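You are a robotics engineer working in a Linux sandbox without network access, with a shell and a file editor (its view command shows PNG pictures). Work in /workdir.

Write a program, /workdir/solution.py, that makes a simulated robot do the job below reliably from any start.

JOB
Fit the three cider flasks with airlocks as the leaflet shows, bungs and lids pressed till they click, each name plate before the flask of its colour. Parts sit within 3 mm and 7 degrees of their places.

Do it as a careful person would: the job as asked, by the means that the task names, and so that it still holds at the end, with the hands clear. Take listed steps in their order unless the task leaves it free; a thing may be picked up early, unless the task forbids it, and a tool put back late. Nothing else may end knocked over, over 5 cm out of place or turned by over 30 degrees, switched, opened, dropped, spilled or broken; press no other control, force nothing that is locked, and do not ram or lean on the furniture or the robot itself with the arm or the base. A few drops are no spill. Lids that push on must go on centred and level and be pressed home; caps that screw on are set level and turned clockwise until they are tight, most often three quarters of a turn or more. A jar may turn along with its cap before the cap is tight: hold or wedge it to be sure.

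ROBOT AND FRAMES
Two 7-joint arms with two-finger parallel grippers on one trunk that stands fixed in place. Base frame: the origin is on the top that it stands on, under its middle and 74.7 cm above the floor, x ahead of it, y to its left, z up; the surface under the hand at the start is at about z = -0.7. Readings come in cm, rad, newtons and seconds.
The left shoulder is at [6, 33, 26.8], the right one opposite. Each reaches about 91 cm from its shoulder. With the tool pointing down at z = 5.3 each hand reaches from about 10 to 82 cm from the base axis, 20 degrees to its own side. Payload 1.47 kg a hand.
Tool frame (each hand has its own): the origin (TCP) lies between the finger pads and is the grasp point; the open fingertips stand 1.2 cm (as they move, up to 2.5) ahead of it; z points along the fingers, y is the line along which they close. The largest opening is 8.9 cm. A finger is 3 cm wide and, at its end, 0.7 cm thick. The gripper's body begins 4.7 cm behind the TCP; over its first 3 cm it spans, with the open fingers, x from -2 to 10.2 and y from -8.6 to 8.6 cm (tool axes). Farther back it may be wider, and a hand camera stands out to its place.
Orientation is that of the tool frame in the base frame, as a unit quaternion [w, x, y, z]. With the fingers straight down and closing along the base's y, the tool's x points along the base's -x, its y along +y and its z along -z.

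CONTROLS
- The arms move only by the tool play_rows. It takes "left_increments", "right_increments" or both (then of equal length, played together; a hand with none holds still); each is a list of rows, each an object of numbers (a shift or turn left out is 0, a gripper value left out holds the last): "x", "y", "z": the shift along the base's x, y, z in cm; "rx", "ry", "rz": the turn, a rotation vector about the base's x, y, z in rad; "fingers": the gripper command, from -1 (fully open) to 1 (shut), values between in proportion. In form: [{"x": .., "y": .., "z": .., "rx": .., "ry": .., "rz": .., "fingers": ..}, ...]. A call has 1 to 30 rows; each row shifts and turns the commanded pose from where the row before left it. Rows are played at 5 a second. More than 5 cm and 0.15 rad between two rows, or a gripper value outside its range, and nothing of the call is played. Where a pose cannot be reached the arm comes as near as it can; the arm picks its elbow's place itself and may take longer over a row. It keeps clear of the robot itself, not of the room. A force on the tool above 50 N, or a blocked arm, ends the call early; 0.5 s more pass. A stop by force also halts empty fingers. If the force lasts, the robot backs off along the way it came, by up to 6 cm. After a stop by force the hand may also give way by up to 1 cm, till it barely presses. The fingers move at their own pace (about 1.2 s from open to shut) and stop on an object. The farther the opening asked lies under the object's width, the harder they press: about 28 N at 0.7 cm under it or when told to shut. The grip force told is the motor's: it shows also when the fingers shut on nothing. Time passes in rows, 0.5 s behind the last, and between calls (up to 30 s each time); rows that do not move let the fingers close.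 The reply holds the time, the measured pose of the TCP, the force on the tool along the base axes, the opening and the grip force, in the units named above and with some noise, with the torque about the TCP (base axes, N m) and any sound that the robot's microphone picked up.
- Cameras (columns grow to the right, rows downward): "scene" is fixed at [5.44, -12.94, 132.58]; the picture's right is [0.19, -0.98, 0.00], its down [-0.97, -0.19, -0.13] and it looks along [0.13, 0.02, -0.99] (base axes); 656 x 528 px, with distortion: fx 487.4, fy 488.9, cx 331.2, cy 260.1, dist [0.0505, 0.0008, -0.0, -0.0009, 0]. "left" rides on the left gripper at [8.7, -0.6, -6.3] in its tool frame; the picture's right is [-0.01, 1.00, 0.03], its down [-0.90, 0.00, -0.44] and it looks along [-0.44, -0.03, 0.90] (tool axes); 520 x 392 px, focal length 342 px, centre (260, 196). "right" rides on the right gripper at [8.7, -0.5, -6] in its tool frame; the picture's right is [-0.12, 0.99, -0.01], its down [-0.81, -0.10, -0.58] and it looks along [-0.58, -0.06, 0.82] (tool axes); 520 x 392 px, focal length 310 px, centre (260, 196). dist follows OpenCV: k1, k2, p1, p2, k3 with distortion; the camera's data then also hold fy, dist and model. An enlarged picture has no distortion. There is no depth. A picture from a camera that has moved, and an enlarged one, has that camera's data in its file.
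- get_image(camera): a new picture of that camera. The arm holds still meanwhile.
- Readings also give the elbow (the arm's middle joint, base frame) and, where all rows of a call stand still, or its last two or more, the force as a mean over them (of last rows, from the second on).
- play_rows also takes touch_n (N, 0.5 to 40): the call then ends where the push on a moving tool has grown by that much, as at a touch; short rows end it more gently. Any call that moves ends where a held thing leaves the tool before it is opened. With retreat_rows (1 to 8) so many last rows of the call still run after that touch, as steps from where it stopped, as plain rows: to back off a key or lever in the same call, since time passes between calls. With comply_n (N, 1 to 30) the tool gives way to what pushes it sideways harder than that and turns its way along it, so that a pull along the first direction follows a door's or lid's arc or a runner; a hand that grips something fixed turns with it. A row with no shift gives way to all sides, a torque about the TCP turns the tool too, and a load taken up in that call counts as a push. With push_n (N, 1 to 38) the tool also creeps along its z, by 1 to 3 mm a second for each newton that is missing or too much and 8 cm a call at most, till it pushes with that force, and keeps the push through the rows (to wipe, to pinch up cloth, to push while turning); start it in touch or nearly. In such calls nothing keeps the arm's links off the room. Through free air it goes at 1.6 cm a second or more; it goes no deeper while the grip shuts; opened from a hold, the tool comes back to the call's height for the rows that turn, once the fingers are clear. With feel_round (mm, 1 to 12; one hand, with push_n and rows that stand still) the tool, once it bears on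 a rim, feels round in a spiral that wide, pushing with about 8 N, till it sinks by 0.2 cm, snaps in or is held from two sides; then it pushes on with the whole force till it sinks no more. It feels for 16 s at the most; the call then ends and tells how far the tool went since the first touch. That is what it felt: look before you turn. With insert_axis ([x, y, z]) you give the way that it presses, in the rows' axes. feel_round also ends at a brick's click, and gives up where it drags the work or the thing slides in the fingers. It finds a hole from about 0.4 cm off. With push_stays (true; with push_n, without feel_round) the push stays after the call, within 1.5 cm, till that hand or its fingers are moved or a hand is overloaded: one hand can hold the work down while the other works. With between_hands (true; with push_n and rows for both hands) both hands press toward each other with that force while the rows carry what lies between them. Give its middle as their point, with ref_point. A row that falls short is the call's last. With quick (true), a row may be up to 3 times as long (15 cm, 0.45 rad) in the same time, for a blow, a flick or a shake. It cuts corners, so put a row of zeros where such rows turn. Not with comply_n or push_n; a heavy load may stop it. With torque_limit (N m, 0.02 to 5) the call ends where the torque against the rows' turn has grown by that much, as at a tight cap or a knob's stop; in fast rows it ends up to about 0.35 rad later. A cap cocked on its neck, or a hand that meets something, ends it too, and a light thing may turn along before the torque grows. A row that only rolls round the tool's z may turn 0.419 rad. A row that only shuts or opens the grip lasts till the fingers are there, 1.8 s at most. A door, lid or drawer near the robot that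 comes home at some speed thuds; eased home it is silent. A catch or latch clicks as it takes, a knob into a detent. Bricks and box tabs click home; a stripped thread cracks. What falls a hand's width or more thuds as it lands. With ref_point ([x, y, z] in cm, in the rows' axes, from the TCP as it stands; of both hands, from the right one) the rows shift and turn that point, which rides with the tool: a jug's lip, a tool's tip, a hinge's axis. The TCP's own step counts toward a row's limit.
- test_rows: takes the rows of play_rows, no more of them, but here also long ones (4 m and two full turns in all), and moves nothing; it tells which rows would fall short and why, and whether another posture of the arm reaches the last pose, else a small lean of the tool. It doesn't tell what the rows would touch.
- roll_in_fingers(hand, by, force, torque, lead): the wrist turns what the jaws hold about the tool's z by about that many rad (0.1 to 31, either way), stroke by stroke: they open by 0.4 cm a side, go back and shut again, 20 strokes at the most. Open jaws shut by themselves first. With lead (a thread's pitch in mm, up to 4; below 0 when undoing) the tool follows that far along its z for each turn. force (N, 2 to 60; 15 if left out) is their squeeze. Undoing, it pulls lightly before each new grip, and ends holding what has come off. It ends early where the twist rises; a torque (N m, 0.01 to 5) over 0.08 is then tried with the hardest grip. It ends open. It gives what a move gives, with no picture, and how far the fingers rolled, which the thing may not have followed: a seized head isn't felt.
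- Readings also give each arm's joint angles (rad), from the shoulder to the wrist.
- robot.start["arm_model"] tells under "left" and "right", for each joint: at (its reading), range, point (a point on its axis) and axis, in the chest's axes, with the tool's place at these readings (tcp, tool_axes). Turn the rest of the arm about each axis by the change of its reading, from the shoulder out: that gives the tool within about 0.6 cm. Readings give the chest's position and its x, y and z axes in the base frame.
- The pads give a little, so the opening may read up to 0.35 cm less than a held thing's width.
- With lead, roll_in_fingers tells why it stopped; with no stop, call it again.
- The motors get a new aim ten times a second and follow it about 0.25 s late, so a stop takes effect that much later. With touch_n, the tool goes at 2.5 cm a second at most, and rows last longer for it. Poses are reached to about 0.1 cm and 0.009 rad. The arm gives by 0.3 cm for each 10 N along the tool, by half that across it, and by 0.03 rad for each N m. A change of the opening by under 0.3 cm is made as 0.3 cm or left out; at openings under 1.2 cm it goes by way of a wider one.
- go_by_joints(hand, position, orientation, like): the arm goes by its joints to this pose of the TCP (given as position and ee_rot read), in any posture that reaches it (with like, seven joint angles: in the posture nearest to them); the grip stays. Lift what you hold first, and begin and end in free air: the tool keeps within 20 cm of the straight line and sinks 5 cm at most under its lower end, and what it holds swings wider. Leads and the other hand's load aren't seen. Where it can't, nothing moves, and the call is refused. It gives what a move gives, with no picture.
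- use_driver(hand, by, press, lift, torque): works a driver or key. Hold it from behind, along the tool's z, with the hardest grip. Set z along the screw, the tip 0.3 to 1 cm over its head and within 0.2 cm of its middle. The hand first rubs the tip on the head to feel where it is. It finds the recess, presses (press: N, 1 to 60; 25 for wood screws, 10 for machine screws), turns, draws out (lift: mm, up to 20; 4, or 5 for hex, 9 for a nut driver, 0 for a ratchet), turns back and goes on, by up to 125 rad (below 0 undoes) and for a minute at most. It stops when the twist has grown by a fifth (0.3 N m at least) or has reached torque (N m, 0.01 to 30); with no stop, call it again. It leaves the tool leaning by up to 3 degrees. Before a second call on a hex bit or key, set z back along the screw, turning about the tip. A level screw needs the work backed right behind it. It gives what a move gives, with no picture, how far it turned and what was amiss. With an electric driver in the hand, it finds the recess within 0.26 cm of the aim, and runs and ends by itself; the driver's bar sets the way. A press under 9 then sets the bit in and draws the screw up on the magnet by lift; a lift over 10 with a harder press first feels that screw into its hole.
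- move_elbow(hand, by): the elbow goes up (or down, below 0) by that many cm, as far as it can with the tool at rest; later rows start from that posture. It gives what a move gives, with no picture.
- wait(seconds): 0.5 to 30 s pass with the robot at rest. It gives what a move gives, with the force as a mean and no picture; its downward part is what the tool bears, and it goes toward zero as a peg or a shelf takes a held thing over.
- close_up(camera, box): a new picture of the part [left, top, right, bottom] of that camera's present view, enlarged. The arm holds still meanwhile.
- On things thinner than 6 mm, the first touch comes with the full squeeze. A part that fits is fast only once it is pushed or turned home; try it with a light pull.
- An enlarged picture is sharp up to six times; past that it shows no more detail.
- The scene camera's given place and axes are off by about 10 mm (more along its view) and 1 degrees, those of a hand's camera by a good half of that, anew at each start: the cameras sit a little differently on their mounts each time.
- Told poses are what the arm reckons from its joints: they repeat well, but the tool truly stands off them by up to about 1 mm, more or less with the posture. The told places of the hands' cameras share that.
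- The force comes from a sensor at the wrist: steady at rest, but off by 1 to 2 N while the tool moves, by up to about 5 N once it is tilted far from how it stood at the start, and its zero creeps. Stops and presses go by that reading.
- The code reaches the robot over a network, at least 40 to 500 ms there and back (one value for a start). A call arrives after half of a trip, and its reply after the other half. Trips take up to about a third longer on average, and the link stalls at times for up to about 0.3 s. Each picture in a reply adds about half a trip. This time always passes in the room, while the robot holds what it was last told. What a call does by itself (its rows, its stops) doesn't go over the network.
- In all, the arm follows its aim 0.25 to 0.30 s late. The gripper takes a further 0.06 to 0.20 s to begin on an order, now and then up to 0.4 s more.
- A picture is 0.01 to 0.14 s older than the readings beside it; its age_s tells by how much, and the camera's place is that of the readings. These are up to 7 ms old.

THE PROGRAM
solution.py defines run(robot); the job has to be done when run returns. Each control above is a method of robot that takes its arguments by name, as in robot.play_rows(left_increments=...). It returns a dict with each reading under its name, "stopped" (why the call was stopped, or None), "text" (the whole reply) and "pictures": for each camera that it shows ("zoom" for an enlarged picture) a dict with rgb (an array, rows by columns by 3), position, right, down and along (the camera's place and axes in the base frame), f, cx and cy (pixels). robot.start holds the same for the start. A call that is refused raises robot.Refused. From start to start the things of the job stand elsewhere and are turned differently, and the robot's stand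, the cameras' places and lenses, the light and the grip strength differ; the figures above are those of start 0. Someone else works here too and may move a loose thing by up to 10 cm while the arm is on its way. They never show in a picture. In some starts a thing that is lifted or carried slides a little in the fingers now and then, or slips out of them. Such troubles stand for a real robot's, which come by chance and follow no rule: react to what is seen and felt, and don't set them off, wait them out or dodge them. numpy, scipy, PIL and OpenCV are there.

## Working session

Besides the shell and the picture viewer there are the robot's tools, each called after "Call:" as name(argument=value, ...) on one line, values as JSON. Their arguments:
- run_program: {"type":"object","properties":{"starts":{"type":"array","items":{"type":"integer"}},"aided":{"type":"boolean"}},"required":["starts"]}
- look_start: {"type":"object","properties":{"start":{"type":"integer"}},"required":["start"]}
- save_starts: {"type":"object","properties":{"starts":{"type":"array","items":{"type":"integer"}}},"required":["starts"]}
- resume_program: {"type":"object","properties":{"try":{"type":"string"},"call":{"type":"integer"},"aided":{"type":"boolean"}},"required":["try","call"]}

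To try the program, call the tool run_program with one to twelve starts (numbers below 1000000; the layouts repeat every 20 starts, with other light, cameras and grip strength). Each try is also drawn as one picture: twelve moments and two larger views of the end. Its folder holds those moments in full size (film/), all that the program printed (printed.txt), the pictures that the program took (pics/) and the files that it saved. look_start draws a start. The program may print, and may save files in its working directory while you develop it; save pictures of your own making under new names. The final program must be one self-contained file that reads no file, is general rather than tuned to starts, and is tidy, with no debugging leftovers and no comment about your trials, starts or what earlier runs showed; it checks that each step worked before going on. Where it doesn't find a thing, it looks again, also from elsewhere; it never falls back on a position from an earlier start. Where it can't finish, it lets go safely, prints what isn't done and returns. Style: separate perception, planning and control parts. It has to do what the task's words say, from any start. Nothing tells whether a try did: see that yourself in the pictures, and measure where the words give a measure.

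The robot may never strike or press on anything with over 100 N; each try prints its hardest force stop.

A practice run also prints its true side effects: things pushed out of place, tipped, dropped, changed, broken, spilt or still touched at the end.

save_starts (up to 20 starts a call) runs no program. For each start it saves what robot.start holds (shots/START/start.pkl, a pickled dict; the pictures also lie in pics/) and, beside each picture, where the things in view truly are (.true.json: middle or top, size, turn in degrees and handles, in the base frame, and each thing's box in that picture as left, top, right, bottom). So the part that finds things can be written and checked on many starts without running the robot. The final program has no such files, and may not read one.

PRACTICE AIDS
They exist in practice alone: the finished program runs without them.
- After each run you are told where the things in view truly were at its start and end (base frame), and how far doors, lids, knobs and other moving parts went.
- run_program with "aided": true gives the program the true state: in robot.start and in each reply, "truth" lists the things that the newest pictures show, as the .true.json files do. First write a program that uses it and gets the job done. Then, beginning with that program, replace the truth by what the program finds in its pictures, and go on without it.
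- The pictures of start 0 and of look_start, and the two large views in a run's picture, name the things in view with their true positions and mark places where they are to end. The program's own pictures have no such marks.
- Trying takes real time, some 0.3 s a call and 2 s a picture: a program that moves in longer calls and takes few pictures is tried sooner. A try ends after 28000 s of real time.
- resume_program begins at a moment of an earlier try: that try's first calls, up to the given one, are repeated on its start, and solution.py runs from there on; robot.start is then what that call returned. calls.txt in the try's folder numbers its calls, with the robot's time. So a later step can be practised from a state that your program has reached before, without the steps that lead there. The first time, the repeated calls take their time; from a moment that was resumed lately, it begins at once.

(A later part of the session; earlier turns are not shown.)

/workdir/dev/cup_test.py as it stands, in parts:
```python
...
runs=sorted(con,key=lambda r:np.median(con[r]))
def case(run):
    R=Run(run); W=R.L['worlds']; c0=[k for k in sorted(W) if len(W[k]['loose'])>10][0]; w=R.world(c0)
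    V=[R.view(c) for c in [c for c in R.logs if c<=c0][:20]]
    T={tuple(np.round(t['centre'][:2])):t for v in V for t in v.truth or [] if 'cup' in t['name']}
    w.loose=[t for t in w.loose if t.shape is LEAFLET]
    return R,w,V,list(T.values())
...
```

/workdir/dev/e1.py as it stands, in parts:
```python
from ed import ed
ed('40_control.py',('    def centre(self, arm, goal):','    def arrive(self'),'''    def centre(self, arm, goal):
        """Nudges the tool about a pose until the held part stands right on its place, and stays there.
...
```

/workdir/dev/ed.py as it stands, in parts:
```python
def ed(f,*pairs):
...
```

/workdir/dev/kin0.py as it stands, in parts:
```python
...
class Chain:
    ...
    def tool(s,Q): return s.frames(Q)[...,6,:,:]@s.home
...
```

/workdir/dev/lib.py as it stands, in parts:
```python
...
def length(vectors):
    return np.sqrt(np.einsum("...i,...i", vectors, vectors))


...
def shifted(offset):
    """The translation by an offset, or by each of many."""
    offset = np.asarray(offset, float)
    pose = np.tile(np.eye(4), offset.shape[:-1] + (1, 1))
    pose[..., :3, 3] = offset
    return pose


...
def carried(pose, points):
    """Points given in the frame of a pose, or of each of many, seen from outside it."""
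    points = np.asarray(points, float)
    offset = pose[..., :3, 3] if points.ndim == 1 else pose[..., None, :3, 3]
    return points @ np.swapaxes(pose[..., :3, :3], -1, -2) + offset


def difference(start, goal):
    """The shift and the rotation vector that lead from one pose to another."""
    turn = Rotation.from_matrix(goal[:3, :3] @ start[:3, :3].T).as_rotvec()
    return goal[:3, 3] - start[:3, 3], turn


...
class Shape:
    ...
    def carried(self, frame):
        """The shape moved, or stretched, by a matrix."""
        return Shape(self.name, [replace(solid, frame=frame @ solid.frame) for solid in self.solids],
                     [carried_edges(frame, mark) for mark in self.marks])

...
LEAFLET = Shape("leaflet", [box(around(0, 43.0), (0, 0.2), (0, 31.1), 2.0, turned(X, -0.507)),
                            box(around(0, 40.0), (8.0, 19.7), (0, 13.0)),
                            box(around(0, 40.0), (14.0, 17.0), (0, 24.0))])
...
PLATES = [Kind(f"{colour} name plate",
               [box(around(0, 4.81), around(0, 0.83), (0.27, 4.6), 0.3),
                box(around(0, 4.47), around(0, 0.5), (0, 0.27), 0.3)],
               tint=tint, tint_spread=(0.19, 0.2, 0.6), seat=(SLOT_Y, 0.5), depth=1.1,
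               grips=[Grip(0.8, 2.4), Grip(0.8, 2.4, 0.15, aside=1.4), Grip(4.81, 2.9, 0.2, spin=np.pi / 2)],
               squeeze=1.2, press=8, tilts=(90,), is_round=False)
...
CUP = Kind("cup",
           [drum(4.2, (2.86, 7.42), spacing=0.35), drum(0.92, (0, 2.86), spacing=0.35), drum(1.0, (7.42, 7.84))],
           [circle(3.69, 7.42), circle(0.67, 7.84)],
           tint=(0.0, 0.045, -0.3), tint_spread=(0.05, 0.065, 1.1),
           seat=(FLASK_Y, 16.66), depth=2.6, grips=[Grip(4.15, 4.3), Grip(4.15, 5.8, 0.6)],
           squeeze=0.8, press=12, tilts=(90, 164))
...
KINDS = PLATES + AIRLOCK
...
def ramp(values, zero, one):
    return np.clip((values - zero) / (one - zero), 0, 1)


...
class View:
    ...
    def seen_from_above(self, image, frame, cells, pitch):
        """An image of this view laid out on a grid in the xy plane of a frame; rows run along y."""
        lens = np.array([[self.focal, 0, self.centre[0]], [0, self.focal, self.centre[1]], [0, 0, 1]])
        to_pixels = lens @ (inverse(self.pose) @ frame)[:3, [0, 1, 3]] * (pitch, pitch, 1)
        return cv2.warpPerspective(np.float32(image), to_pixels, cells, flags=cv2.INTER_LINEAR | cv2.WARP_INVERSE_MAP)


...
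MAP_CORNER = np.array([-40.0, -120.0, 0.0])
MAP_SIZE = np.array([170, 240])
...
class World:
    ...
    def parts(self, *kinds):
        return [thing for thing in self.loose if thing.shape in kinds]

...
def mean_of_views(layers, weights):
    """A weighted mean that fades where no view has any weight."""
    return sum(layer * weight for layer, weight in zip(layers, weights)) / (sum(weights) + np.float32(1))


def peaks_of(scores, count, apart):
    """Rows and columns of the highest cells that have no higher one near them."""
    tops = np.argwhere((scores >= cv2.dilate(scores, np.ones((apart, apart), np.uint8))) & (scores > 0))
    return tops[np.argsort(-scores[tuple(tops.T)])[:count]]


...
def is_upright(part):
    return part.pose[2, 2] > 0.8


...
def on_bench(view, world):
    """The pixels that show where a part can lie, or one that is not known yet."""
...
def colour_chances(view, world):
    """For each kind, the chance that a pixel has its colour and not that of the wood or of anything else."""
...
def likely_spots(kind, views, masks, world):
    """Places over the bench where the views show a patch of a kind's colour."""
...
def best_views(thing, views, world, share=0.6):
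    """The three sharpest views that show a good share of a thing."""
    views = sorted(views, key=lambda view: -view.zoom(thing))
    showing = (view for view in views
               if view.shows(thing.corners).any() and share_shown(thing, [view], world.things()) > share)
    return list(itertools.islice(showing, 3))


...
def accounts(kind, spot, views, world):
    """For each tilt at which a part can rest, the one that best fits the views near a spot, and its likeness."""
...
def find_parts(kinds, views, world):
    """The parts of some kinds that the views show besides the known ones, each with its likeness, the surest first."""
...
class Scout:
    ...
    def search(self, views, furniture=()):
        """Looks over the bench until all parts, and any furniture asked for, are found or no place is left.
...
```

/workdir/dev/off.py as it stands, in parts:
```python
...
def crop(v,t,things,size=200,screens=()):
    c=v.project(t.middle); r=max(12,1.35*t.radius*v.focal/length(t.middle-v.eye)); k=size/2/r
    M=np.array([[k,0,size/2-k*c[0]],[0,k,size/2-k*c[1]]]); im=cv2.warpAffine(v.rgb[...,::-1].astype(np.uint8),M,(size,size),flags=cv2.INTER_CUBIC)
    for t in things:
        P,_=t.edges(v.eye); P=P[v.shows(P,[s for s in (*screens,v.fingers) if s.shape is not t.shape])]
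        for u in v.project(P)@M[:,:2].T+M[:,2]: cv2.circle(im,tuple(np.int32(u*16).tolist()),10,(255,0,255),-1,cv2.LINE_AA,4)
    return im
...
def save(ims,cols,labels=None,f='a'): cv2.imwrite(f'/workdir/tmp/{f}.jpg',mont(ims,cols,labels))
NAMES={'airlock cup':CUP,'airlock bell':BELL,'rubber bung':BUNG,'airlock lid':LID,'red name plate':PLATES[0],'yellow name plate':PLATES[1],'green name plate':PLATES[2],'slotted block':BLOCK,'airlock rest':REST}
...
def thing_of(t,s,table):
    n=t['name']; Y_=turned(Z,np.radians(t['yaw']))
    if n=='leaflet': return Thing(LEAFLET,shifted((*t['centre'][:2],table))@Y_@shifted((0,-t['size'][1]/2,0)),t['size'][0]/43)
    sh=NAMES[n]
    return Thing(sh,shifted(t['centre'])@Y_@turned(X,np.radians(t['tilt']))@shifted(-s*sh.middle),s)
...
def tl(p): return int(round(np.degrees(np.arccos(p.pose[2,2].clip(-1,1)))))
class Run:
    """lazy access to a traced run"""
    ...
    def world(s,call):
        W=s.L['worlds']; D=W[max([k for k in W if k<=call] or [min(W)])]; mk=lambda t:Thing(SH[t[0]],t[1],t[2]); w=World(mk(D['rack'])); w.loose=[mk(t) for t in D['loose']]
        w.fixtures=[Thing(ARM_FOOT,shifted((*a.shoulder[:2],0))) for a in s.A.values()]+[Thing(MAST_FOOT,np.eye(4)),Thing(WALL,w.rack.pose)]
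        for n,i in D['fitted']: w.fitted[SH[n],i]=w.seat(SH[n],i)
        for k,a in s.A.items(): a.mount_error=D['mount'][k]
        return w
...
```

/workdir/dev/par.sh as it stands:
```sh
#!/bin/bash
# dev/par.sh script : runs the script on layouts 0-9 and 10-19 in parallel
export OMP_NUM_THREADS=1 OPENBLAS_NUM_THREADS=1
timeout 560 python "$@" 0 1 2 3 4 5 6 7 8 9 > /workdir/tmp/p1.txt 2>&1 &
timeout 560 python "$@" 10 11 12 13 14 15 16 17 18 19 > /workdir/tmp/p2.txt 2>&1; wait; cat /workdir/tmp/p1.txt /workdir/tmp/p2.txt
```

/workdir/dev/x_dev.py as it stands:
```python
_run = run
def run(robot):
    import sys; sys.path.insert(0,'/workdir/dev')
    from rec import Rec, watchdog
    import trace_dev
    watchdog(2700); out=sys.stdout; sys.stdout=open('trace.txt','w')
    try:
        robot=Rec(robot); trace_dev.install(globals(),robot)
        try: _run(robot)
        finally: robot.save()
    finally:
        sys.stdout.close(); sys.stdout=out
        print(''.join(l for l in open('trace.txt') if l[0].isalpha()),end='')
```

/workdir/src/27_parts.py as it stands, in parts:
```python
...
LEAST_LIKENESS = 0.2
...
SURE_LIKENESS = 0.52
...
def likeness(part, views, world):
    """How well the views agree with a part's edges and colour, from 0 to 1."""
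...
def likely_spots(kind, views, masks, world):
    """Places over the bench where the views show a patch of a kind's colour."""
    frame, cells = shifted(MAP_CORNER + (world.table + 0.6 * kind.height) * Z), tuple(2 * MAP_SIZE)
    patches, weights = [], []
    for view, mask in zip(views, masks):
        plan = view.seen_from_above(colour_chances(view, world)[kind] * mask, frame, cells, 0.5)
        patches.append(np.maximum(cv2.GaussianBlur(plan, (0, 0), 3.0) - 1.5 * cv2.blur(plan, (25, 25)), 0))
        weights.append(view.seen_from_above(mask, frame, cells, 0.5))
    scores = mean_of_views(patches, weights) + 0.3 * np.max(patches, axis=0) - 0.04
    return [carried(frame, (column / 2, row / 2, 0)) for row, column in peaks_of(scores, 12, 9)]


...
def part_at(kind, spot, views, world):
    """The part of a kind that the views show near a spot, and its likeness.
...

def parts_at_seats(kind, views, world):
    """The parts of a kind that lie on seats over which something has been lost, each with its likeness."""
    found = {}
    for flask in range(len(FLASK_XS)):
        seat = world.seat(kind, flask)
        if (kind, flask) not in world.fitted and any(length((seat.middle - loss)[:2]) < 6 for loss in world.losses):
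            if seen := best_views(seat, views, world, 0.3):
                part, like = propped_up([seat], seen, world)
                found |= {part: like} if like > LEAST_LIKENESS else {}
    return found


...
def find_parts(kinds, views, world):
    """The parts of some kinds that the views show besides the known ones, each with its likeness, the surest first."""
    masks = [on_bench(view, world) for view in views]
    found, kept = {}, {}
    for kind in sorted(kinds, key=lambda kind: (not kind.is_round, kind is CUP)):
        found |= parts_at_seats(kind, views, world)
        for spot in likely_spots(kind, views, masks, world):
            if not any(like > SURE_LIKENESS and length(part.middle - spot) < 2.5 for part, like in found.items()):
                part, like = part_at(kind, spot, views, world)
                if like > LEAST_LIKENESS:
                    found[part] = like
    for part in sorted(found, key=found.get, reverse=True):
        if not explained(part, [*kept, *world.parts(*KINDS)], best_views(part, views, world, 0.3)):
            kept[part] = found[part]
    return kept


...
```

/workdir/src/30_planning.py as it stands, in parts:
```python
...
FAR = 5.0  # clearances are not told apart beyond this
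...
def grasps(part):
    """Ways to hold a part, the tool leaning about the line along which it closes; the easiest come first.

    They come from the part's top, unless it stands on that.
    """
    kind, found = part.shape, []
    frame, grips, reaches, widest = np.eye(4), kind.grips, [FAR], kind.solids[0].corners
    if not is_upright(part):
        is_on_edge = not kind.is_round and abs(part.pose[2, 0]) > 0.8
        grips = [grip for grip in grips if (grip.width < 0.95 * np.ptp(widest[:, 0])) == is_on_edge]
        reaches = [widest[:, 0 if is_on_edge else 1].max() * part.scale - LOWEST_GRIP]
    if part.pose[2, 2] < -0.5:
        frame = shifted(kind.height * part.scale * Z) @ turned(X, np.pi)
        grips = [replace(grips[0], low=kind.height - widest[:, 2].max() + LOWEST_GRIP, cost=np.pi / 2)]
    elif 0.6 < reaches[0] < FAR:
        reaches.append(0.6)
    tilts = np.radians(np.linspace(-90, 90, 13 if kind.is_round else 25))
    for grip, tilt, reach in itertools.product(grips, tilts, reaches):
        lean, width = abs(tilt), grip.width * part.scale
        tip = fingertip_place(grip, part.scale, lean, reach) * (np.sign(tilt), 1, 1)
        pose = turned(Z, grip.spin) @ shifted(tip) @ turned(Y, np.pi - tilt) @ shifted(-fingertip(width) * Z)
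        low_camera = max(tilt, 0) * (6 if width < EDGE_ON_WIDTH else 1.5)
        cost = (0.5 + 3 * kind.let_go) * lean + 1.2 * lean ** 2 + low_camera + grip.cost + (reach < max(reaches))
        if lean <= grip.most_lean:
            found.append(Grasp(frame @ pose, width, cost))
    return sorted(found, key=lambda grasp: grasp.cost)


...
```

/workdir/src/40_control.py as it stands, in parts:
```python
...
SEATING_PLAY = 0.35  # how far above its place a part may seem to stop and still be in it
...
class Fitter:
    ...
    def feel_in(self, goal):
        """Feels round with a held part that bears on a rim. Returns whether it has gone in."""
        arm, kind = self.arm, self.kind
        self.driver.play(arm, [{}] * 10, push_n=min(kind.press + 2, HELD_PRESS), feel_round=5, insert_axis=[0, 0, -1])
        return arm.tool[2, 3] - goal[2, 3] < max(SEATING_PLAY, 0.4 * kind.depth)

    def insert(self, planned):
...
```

```bash
cd /workdir/dev; cat > e.py <<'E'
from ed import ed
ed('30_planning.py','''    elif 0.6 < reaches[0] < FAR:
''','''    elif not is_upright(part):
''')
ed('40_control.py','''Returns whether it has gone in."""
        arm, kind = self.arm, self.kind
''','''Returns whether it has gone in, and not off the side."""
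        arm, kind = self.arm, self.kind
''','''        return arm.tool[2, 3] - goal[2, 3] < max(SEATING_PLAY, 0.4 * kind.depth)
''','''        shift, _ = difference(goal, arm.tool)
        return shift[2] < max(SEATING_PLAY, 0.4 * kind.depth) and length(shift) < 1.2
''')
E
python e.py; python build.py x_dev.py 2>/dev/null || (cd ..; python dev/build.py dev/x_dev.py); cat plan_test.py | head -30; time ./par.sh plan_test.py | cut -c1-200
```

```text
2614 lines
from off import *
for n in map(int,sys.argv[1:]):
    w,A,V=full_world(n); arms=list(A.values()); out=[]; t0=time.time()
    for kinds in (PLATES,[BUNG]*3,[CUP]*3,[BELL]*3,[LID]*3):
        for i in (1,0,2):
            k=kinds[i]; s=w.seat(k,i); o=''
            for _ in range(3):
                T=next_transfer(w,arms,s) if w.parts(k) else None
                o+='--' if not T else f"{'B'*(T.part.shape is not k)}{T.pick.arm.side[0]}{tilt(T.grasp)}{'' if k.is_round else 'ef'[int(T.grasp.width<2)]}"
                if not T: break
                T.pick.arm.posture=T.place.entry_posture; b=arms[T.pick.arm is arms[0]]; b.posture=b.parking
                if T.seat: w.loose.remove(T.part); w.fitted[k,i]=s; break
                T.part.pose=T.place.goal@inverse(T.grasp.pose); o+='>'
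            out.append(o)
        out.append('|')
    print(n,' '.join(out),'%.0fs'%(time.time()-t0),flush=True)
0 r0e r0e r0e | l0 l0 r0 | l-30 r0 r0 | r0 r0 r0 | r-15 r0 r0 | 9s
1 l23e l15e r0e | l-15 l15 r-15 | l-45 l-45 l0 | l0 l0 l15 | l0 l0 l0 | 8s
2 r38f r-45f r-45f | r15 r0 r15 | r15 l-75 r15 | r0 r0 r0 | r0 r0 r0 | 15s
3 r-38f r-45f r-45f | r-15 r0 r0 | l-45 r0 r0 | r0 r0 r0 | r0 r0 r0 | 11s
4 r-38f r0e r-38f | r0 r0 r0 | r0 l0 r0 | r0 r0 r0 | r0 r15 r0 | 8s
5 -- r-38f r-60f | r-30 l0 r30 | r15 l0 r15 | r0 r15 r15 | r15 l0 r15 | 16s
6 r0e r0e r0e | r0 r0 r0 | l0 l0 l-30 | r0 r0 r0 | r0 r0 r0 | 8s
7 r0e r0e r0e | r0 r0 r0 | l-60 r0 r0 | r0 r15 r0 | l0 r0 r0 | 8s
8 r0e r0e r8e | l0 r0 r0 | l0 l0 r-15 | r-15 r0 r0 | r-15 l0 l0 | 8s
9 r0e r0e r0e | r0 r0 r0 | l-30 l0 r0 | r0 l0 r0 | r0 r0 r0 | 8s
10 r0e r-38f r8e | l0 l0 l15 | l-45 r0 r0 | l-15 r0 r0 | r0 l0 l-15 | 17s
11 r0e l-38f r0e | l0 l15 l-30 | l0 l0 l0 | l-45 r-15 r-15 | r0 r0 l15 | 13s
12 r-38f r0e r-45f | l0 l0 r0 | r0 l0 r0 | r0 r0 r0 | r0 r0 r0 | 10s
13 r0e l-38f l0e | l0 l0 l0 | l0 l0 l0 | l0 l0 l0 | l0 l0 l0 | 7s
14 r0e r0e r0e | l-15 r0 r0 | r-15 r0 r0 | r0 r0 r0 | r0 l0 r0 | 7s
15 r-45f r-38f r-45f | l-15 l0 r0 | r0 r0 r0 | r0 r0 r0 | r-15 r-15 r0 | 13s
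16 -- r-45f r-38f | r-30 r15 r15 | r15 l0 r15 | r0 l0 r15 | r15 r0 r15 | 20s
17 r-38f r0e r-45f | l0 l0 r0 | r0 l0 l15 | l0 r0 r0 | l0 r0 r15 | 9s
18 r0e r0e r0e | r0 r0 r0 | l0 l0 r0 | r0 r0 r0 | r0 l0 r0 | 6s
19 r-38f r-38f r-45f | l15 l0 r0 | l-15 l-15 r15 | r0 r0 r0 | r0 r0 r0 | 13s
real	1m54.645s
user	3m28.587s
sys	0m4.198s
```

```bash
cd /workdir/dev; cat > cup_test2.py <<'E'
from cup_test import *
def spots(kind, views, masks, world, mode):
    frame, cells = shifted(MAP_CORNER + (world.table + 0.6 * kind.height) * Z), tuple(2 * MAP_SIZE)
    patches, weights = [], []
    for view, mask in zip(views, masks):
        ch=colour_chances(view, world)[kind]
        if mode==3: bg=np.median(ch[mask]) if mask.any() else 0; ch=ramp(ch,bg,1)
        if mode==4: ch=ch**2
        if mode==5: ch=ramp(ch,0.5,1)
        plan = view.seen_from_above(ch * mask, frame, cells, 0.5); wt=view.seen_from_above(mask, frame, cells, 0.5)
        b=cv2.blur(plan, (25, 25))
        if mode==2: b=b/(cv2.blur(wt,(25,25))+.01)
        patches.append(np.maximum(cv2.GaussianBlur(plan, (0, 0), 3.0) - (np.minimum(1.5*b,b+.05) if mode in(1,2) else 1.5*b), 0))
        weights.append(wt)
    scores = mean_of_views(patches, weights) + 0.3 * np.max(patches, axis=0) - 0.04
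    return [carried(frame, (column / 2, row / 2, 0)) for row, column in peaks_of(scores, 12, 9)]
for n in map(int,sys.argv[1:]):
    run=runs[n%10]; R,w,V,T=case(run); masks=[on_bench(v,w) for v in V]; out=[]
    if n>=10:   # make the cup's tint equal that of the wood near it
        near=np.median([d['near']-d['tint'] for d in D if d['run']==run and d['kind']=='cup'],axis=0)*(1,1,0)
        for a in R.A.values(): a.cast=a.cast+0.8*near
    for mode in range(6):
        S=np.array(spots(CUP,V,masks,w,mode)).reshape(-1,3); o=''
        for t in T:
            k=np.flatnonzero(length((S-t['centre'])[:,:2])<2.5); o+=' %2s'%(k[0] if len(k) else '--')
        out.append(o+' n%2d'%len(S))
    print(run[-3:],' |'.join(out),flush=True)
E
./par.sh cup_test2.py
```

```text
221   0  1  2 n12 |  0  1  2 n12 |  0  1  2 n 9 |  0  1  2 n12 |  0  1  2 n12 |  0 --  3 n12
240   1  3  0 n12 |  0  3  1 n12 |  0  4  1 n10 |  1  3  0 n12 |  0  3  1 n 9 |  0  3  1 n 9
241   0  2  5 n12 |  0  1  5 n12 |  0  1  4 n12 |  0  2  5 n12 |  0  2  5 n12 |  0  3  5 n12
131   0  2  1 n12 |  0  2  1 n12 |  1  2  0 n 9 |  0  2  1 n12 |  1  2  0 n 9 |  1  2  0 n10
242   1  0  2 n12 |  1  0  2 n12 |  2  0  1 n 9 |  1  0  2 n12 |  2  0  1 n12 |  2  0  1 n11
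100   1  3  0 n12 |  1  2  0 n12 |  1  4  0 n11 |  1  3  0 n12 |  1  3  0 n11 |  1  3  0 n 7
115   0  2  1 n12 |  0  2  1 n12 |  0  2  1 n12 |  0  2  1 n12 |  0  2  1 n12 |  0  2  1 n10
215   0  3  1 n12 |  0  2  1 n12 |  0  1  2 n12 |  0  3  1 n12 |  0  2  1 n12 |  0  2  1 n12
201   0  2 -- n12 |  0  3 -- n12 |  0  2 11 n12 |  0  2 -- n12 |  0  3 -- n12 |  0  3 -- n12
101   0  1  2 n12 |  0  1  2 n12 |  0  1  2 n12 |  0  1  2 n12 |  0  1  2 n12 |  0  1  2 n11
221   3  4  9 n12 |  1  3  5 n12 |  1  3  7 n12 |  3  4  6 n12 |  2  4  5 n12 |  0  4  5 n12
240  --  9  3 n12 | --  5  3 n12 |  7  6  3 n12 | --  6  3 n12 | --  6  3 n12 |  7  4  3 n12
241  -- -- -- n12 |  6 -- -- n12 |  3  8 -- n12 |  9 -- -- n12 |  3 -- -- n12 |  3 -- -- n12
131   4 -- -- n12 |  3 -- -- n12 |  3 --  4 n 8 |  3 --  6 n12 |  3 --  5 n12 |  3 --  4 n10
242  -- -- -- n12 | -- -- -- n12 | 11 -- -- n12 | -- -- -- n12 | -- -- -- n12 | -- -- -- n12
100  -- --  8 n12 | -- -- 10 n12 | 11 --  5 n12 | -- --  5 n12 | -- --  6 n12 | -- -- 11 n12
115  --  7 -- n12 | --  9 -- n12 |  6  2 -- n12 | --  2 -- n12 | --  2 -- n12 |  3  2 10 n12
215  -- -- -- n12 | -- -- -- n12 | -- 10 -- n12 | -- -- -- n12 | -- -- -- n12 | -- --  3 n12
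201   8 -- -- n12 | 11 -- -- n12 |  3 -- -- n12 |  7 -- -- n12 |  5 -- -- n12 |  4 -- -- n12
101  11 10 -- n12 |  6 -- -- n12 |  4  7 -- n12 |  7  5 -- n12 |  4  6 -- n12 |  3  5 -- n12
```

```bash
cd /workdir/dev; cat find_test.py; cat > e.py <<'E'
from ed import ed
ed('27_parts.py',('        plan = view.seen_from_above(colour_chances','    scores = mean_of_views(patches'),'''        plan = view.seen_from_above(colour_chances(view, world)[kind] * mask, frame, cells, 0.5)
        weights.append(view.seen_from_above(mask, frame, cells, 0.5))
        ground = cv2.blur(plan, (25, 25)) / (cv2.blur(weights[-1], (25, 25)) + 0.01)
        patches.append(np.maximum(cv2.GaussianBlur(plan, (0, 0), 3.0) - np.minimum(1.5 * ground, ground + 0.05), 0))
''')
E
python e.py; python build.py
```

```text
from off import *
ims=[];labs=[]
for n in map(int,sys.argv[1:]):
    w,A,V=true_world(n); true=w.loose; w.loose=[]; t0=time.time(); out=[]
    def show(p,l):
        b=best_views(p,V,w)
        if b: ims.append(crop(b[0],p,[p],130)); labs.append(f'{n} {p.shape.name[:4]} {l} v{len(b)}')
        return len(b)
    w.fixtures=[t for t in w.fixtures if t.shape not in (BLOCK,)]; ALL=find_parts(KINDS,V,w)
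    for k in KINDS:
        F=[(p,l) for p,l in ALL.items() if p.shape is k]; o=[]; T=[t for t in true if t.shape is k]; hit=set()
        for p,sc in F:
            t=min(T,key=lambda t:length(t.middle-p.middle)); e=length(t.middle-p.middle); ang=np.degrees(np.arccos(np.clip(t.pose[:3,2]@p.pose[:3,2],-1,1))); ang=ang if is_upright(t) else min(ang,180-ang)
            if e<3:
                if t not in hit:
                    o.append(f'{sc*100:.0f}'+(f'(e{e:.1f})' if e>.6 else '')+(f'(a{ang:.0f})' if ang>15 else ''))
                    if sc<.35 or e>1 or ang>15: show(p,o[-1])
                hit.add(t)
            elif sc>.27:
                o.append(f'X{sc*100:.0f}')
                if sc>.3: show(p,o[-1])
        out.append(' '.join(o+[f'MISS{show(t,"MISS")}' for t in T if t not in hit]))
    print(n,' | '.join(out),'%.0fs'%(time.time()-t0),flush=True)
pickle.dump((ims,labs),open(f'/workdir/tmp/ims{sys.argv[1]}.pkl','wb'))
2615 lines
```

```bash
cd /workdir/dev; cat > find_test2.py <<'E'
from cup_test import *
for n in map(int,sys.argv[1:]):
    run=runs[n*4 if n<19 else 2]; R=Run(run); W=R.L['worlds']; c0=[k for k in sorted(W) if len(W[k]['loose'])>10][0]; c1=int(re.search(r'^ *(\d+) +\d+ next_tr',R.txt,re.M)[1]); w=R.world(c0)
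    V=[R.view(c) for c in [c for c in R.logs if c<=c1][:18]]; t0=time.time(); out=[]
    T_={(t['name'],*np.round(t['centre'][:2])):t for v in V for t in v.truth or []}
    true=[thing_of(t,w.rack.scale,0) for t in T_.values() if NAMES.get(t['name']) in KINDS]
    w.loose=[t for t in w.loose if t.shape is LEAFLET]; ALL=find_parts(KINDS,V,w)
    for k in KINDS:
        F=[(p,l) for p,l in ALL.items() if p.shape is k]; o=[]; T=[t for t in true if t.shape is k]; hit=set()
        for p,sc in F:
            t=min(T,key=lambda t:length(t.middle-p.middle)); e=length(t.middle-p.middle)
            if e<3 and t not in hit: o.append(f'{sc*100:.0f}'+(f'(e{e:.1f})' if e>.7 else '')+(f'(t{tl(p)})' if abs(tl(p)-tl(t))>15 else '')); hit.add(t)
            elif sc>.27: o.append(f'X{sc*100:.0f}')
        out.append(' '.join(o+[f'MISS{len(best_views(t,V,w))}' for t in T if t not in hit]))
    print(run[-3:],len(V),' | '.join(out),'%.0fs'%(time.time()-t0),flush=True)
E
./par.sh find_test2.py
```

```text
221 13 51 | 50 | 47 | 59 55 49 | 40 36 35 | 63 59 51 | 66 63 55 16s
242 10 51 | 57 | 42 | 62 57 54 | 61 50 43 | 66 55 55 | 67 56 55 16s
201 10 47 | 57 | 53 | 63 59 58 | 62 X44 43 MISS2 | 67 64 61 | 64 62 61 17s
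121 16 37 | 51 | 40 | 56 48 39 | 59 52 47 | 54 50 47 | 53 46 46 28s
217 18 46 | 50 | 43 | 66 59 53 | 58 57 48 | 69 61 57 | 64 61 59 20s
137 10 40 | 45 | 45 | 59 56 56 | 68 51 49 | 63 61 59 | 63 61 61 30s
250 10 51 | 46 | 46 | 55 54 51 | 62 55 39 | 65 59 59 | 64 60 59 19s
109 11 38 | 48 | 52 | 57 57 57 | 71 66 41 | 62 59 59 | 60 58 53 28s
228 11 46 | 51 | 49 | 66 57 51 | 69 60 55 | 69 66 60 | 61 55 54 21s
234 10 46 | 40 | 50 | 67 62 51 | 63 56 52 | 64 58 56 | 59 57 56 20s
117 10 45 | 46 | 45 | 65 61 56 | 64 61 48 | 64 64 62 | 62 61 60 19s
133 11 42 | 44 | 48 | 58 57 54 | 65 62 54 | 61 60 58 | 61 58 48 17s
227 10 43 | 59 | 46 | 56 54 46 | 73 59 47 | 62 61 54 | 60 56 53 23s
102 11 44 | 52 | 42 | 61 58 52 | 58 57 49 | 62 60 56 | 60 59 55 28s
203 10 38 | 46 | 46 | 58 56 55 | 74 60 58 X32 | 69 63 63 | 67 61 58 16s
248 10 42 | 51 X29 | 52 | 64 56 52 | 69 62 60 | 64 62 61 | 59 55 55 23s
124 11 39 | 38 | 36 | 52 48 48 | 58 58 42 | 63 59 47 | 54 50 47 38s
127 10 42 | 55 | 45 | 54 50 49 | 72 38(t164) MISS3 | 61 58 57 | 59 57 56 21s
129 15 36 | 28 | 48 | 49 46 46 | 69 57 44 | 64 58 57 | 50 46 46 32s
241 18 55 | 59 | 40 | 62 59 47 | 50 44 34 | 64 62 49 | 64 61 60 18s
```

```bash
cd /workdir/dev; cat > t1.py <<'E'
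from cup_test import *
ims=[];lab=[]
for num,K in (('201',CUP),('127',CUP),('129',PLATES[1])):
    run=[r for r in runs if r.endswith(num)][0]; R=Run(run); W=R.L['worlds']; c0=[k for k in sorted(W) if len(W[k]['loose'])>10][0]; c1=int(re.search(r'^ *(\d+) +\d+ next_tr',R.txt,re.M)[1]); w=R.world(c0)
    V=[R.view(c) for c in [c for c in R.logs if c<=c1][:18]]
    T_={(t['name'],*np.round(t['centre'][:2])):t for v in V for t in v.truth or []}
    true=[thing_of(t,w.rack.scale,0) for t in T_.values() if NAMES.get(t['name']) is K]
    print(run,'true',[(t.middle,tl(t)) for t in true],'\n then',[(t.middle,tl(t)) for t in R.world(c1).parts(K)])
    w.loose=[t for t in w.loose if t.shape is LEAFLET]; F=find_parts([K],V,w); print(' now',[(p.middle,tl(p),round(l,2)) for p,l in F.items()]); print(np.array(likely_spots(K,V,[on_bench(v,w) for v in V],w))[:,:2].tolist())
    for p,l in list(F.items())[:4]:
        if l<.5:
            for v in best_views(p,V,w)[:2]: ims.append(crop(v,p,[p],180)); lab.append(f'{num} {l:.2f}')
save(ims,6,lab)
E
python t1.py
```

```text
051_start201 true [(array([55.6, 42.5,  2.8]), 0), (array([92.1, 47.8,  2.8]), 0), (array([86.5, 63.5,  2.8]), 0)] 
 then [(array([55.66, 42.62,  2.86]), 0), (array([95.4 , 49.87,  2.91]), 164), (array([86.83, 63.99,  2.86]), 0)]
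 now [(array([55.61, 42.58,  2.86]), 0, np.float64(0.62)), (array([95.01, 49.7 ,  2.88]), 164, np.float64(0.44)), (array([86.49, 63.75,  2.86]), 0, np.float64(0.43)), (array([62.89,  9.05,  2.88]), 164, np.float64(0.28)), (array([ 11.26, -12.16,   2.88]), 164, np.float64(0.25)), (array([87.41, 15.94,  1.18]), 90, np.float64(0.23)), (array([46.73, -3.23,  2.88]), 164, np.float64(0.2))]
[[56.0, 43.0], [95.5, 50.0], [90.0, 47.5], [62.5, 10.5], [79.0, 13.0], [46.5, -3.5], [88.0, 18.5], [14.0, -8.5], [11.5, -12.0], [101.0, 26.0], [104.0, 28.5], [87.0, 65.0]]
043_start127 true [(array([36.4,  9.9,  2.8]), 0), (array([36. , 15.4,  1.1]), 90), (array([49. , -8.2,  2.8]), 0)] 
 then [(array([49.09, -8.19,  2.73]), 0), (array([36.4 ,  9.93,  2.73]), 0), (array([35.88, 15.59,  1.05]), 90)]
 now [(array([49.  , -8.26,  2.73]), 0, np.float64(0.72)), (array([36.26, 10.22,  2.75]), 164, np.float64(0.38)), (array([50.54,  2.8 ,  2.75]), 164, np.float64(0.21))]
[[49.0, -8.0], [36.5, 11.5], [69.5, -34.5], [50.0, 2.5], [63.5, -48.5], [26.0, 12.0], [27.5, 20.5], [27.0, 17.0], [11.5, 11.0], [14.5, -4.0], [16.5, -56.5], [44.5, -60.0]]
042_start129 true [(array([ 61.4, -51.8,   3.1]), 0)] 
 then [(array([ 61.44, -51.9 ,   3.08]), 0)]
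 now [(array([ 61.29, -52.09,   3.07]), 0, np.float64(0.28))]
[[61.0, -52.5], [53.5, -22.0], [46.0, -11.0]]
```

View /workdir/tmp/a.jpg

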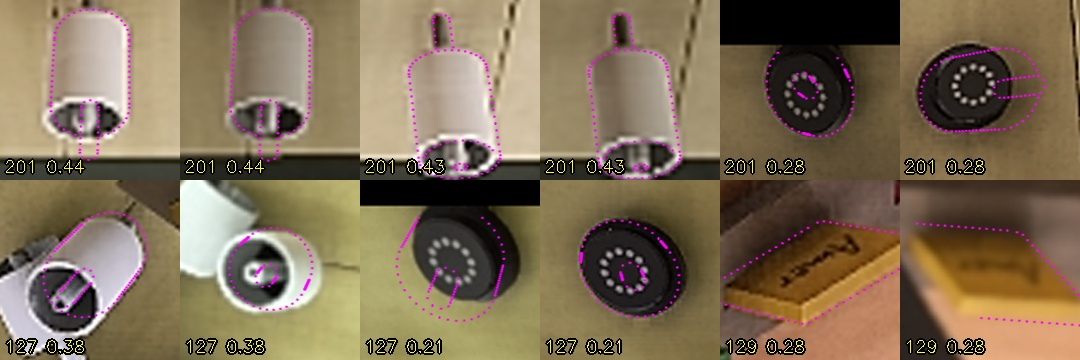

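```bash
cd /workdir/dev; cat > t1.py <<'E'
from cup_test import *
sys.argv=sys.argv[:1]
from cup_test2 import spots
run=[r for r in runs if r.endswith('127')][0]; R,w,V,T=case(run); V=V[:10]; masks=[on_bench(v,w) for v in V]
for tint,sp in (((.01,.06,-.3),(.07,.09,1.1)),(CUP.tint,CUP.tint_spread)):
    CUP.tint,CUP.tint_spread=tint,sp
    for v in V: v.chances={}
    for mode in (0,2):
        S=[s for s in spots(CUP,V,masks,w,mode) if length(s[:2]-(36,12))<8]
        for s in S: print(mode,s,[(p.middle,tl(p),round(l,2)) for p,l in accounts(CUP,s,V,w)])
E
python t1.py
```

```text
0 [37.   13.5   3.54] [(array([37.35, 13.12,  2.73]), 0, np.float64(0.17)), (array([35.88, 15.32,  1.04]), 90, np.float64(0.49)), (array([36.46, 11.69,  2.75]), 164, np.float64(0.28))]
2 [36.5  11.5   3.54] [(array([35.99, 11.35,  2.73]), 0, np.float64(0.28)), (array([36.28, 10.82,  1.04]), 90, np.float64(0.28)), (array([36.25, 10.28,  2.75]), 164, np.float64(0.4))]
0 [36.5  13.5   3.54] [(array([37.45, 13.03,  2.73]), 0, np.float64(0.17)), (array([35.87, 15.32,  1.04]), 90, np.float64(0.48)), (array([36.07, 11.1 ,  2.75]), 164, np.float64(0.32))]
2 [36.5  11.5   3.54] [(array([35.99, 11.35,  2.73]), 0, np.float64(0.28)), (array([36.29, 10.84,  1.04]), 90, np.float64(0.27)), (array([36.26, 10.22,  2.75]), 164, np.float64(0.38))]
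```

```bash
cd /workdir/dev; cat > e.py <<'E'
from ed import ed
ed('27_parts.py','''                part, like = part_at(kind, spot, views, world)
                if like > LEAST_LIKENESS:
                    found[part] = like
''','''                found |= parts_near(kind, spot, views, world)
''','''def parts_at_seats(''','''def parts_near(kind, spot, views, world):
    """The part near a spot, if any, with its likeness. A doubtful one that lies off the spot gives a second start."""
    found = {}
    for _ in range(2):
        part, like = part_at(kind, spot, views, world)
        found |= {part: like} if like > LEAST_LIKENESS else {}
        if not LEAST_LIKENESS < like < SURE_LIKENESS or length((part.middle - spot)[:2]) < 0.8:
            break
        spot = part.middle
    return found


def parts_at_seats(''')
E
python e.py; python build.py; sed -i 's/^for n in map(int,sys.argv\[1:\]):/for n in map(int,sys.argv[1:]):/' find_test2.py; export OMP_NUM_THREADS=1; (python find_test2.py 17 19 & python find_test2.py 2 18; wait); cd ..; python dev/build.py dev/x_dev.py; cd tmp; timeout 300 python ../dev/dry.py 0 | tail -3
```

```text
2625 lines
201 10 47 | 57 | 53 | 63 59 58 | 62 X44 43 MISS2 | 67 64 61 | 64 62 61 X29 20s
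127 10 49 | 55 | 45 | 54 50 49 | 72 62 MISS3 | 61 58 57 | 59 57 56 22s
241 18 55 | 59 | 40 | 62 59 47 | 50 44 34 | 64 62 49 | 64 61 60 20s
129 15 36 | 28 | 49 | 49 46 46 | 69 57 44 | 64 58 57 | 50 46 46 35s
2625 lines
 444    0 press_home None clicks 6 
All three flasks are fitted.
449 11.567673921585083
```

```bash
cd /workdir; rm -rf tmp/src_062; cp -r src tmp/src_062; df -h . | tail -1
```

```text
/dev/vda        252G  9.1G   73G  12% /
```

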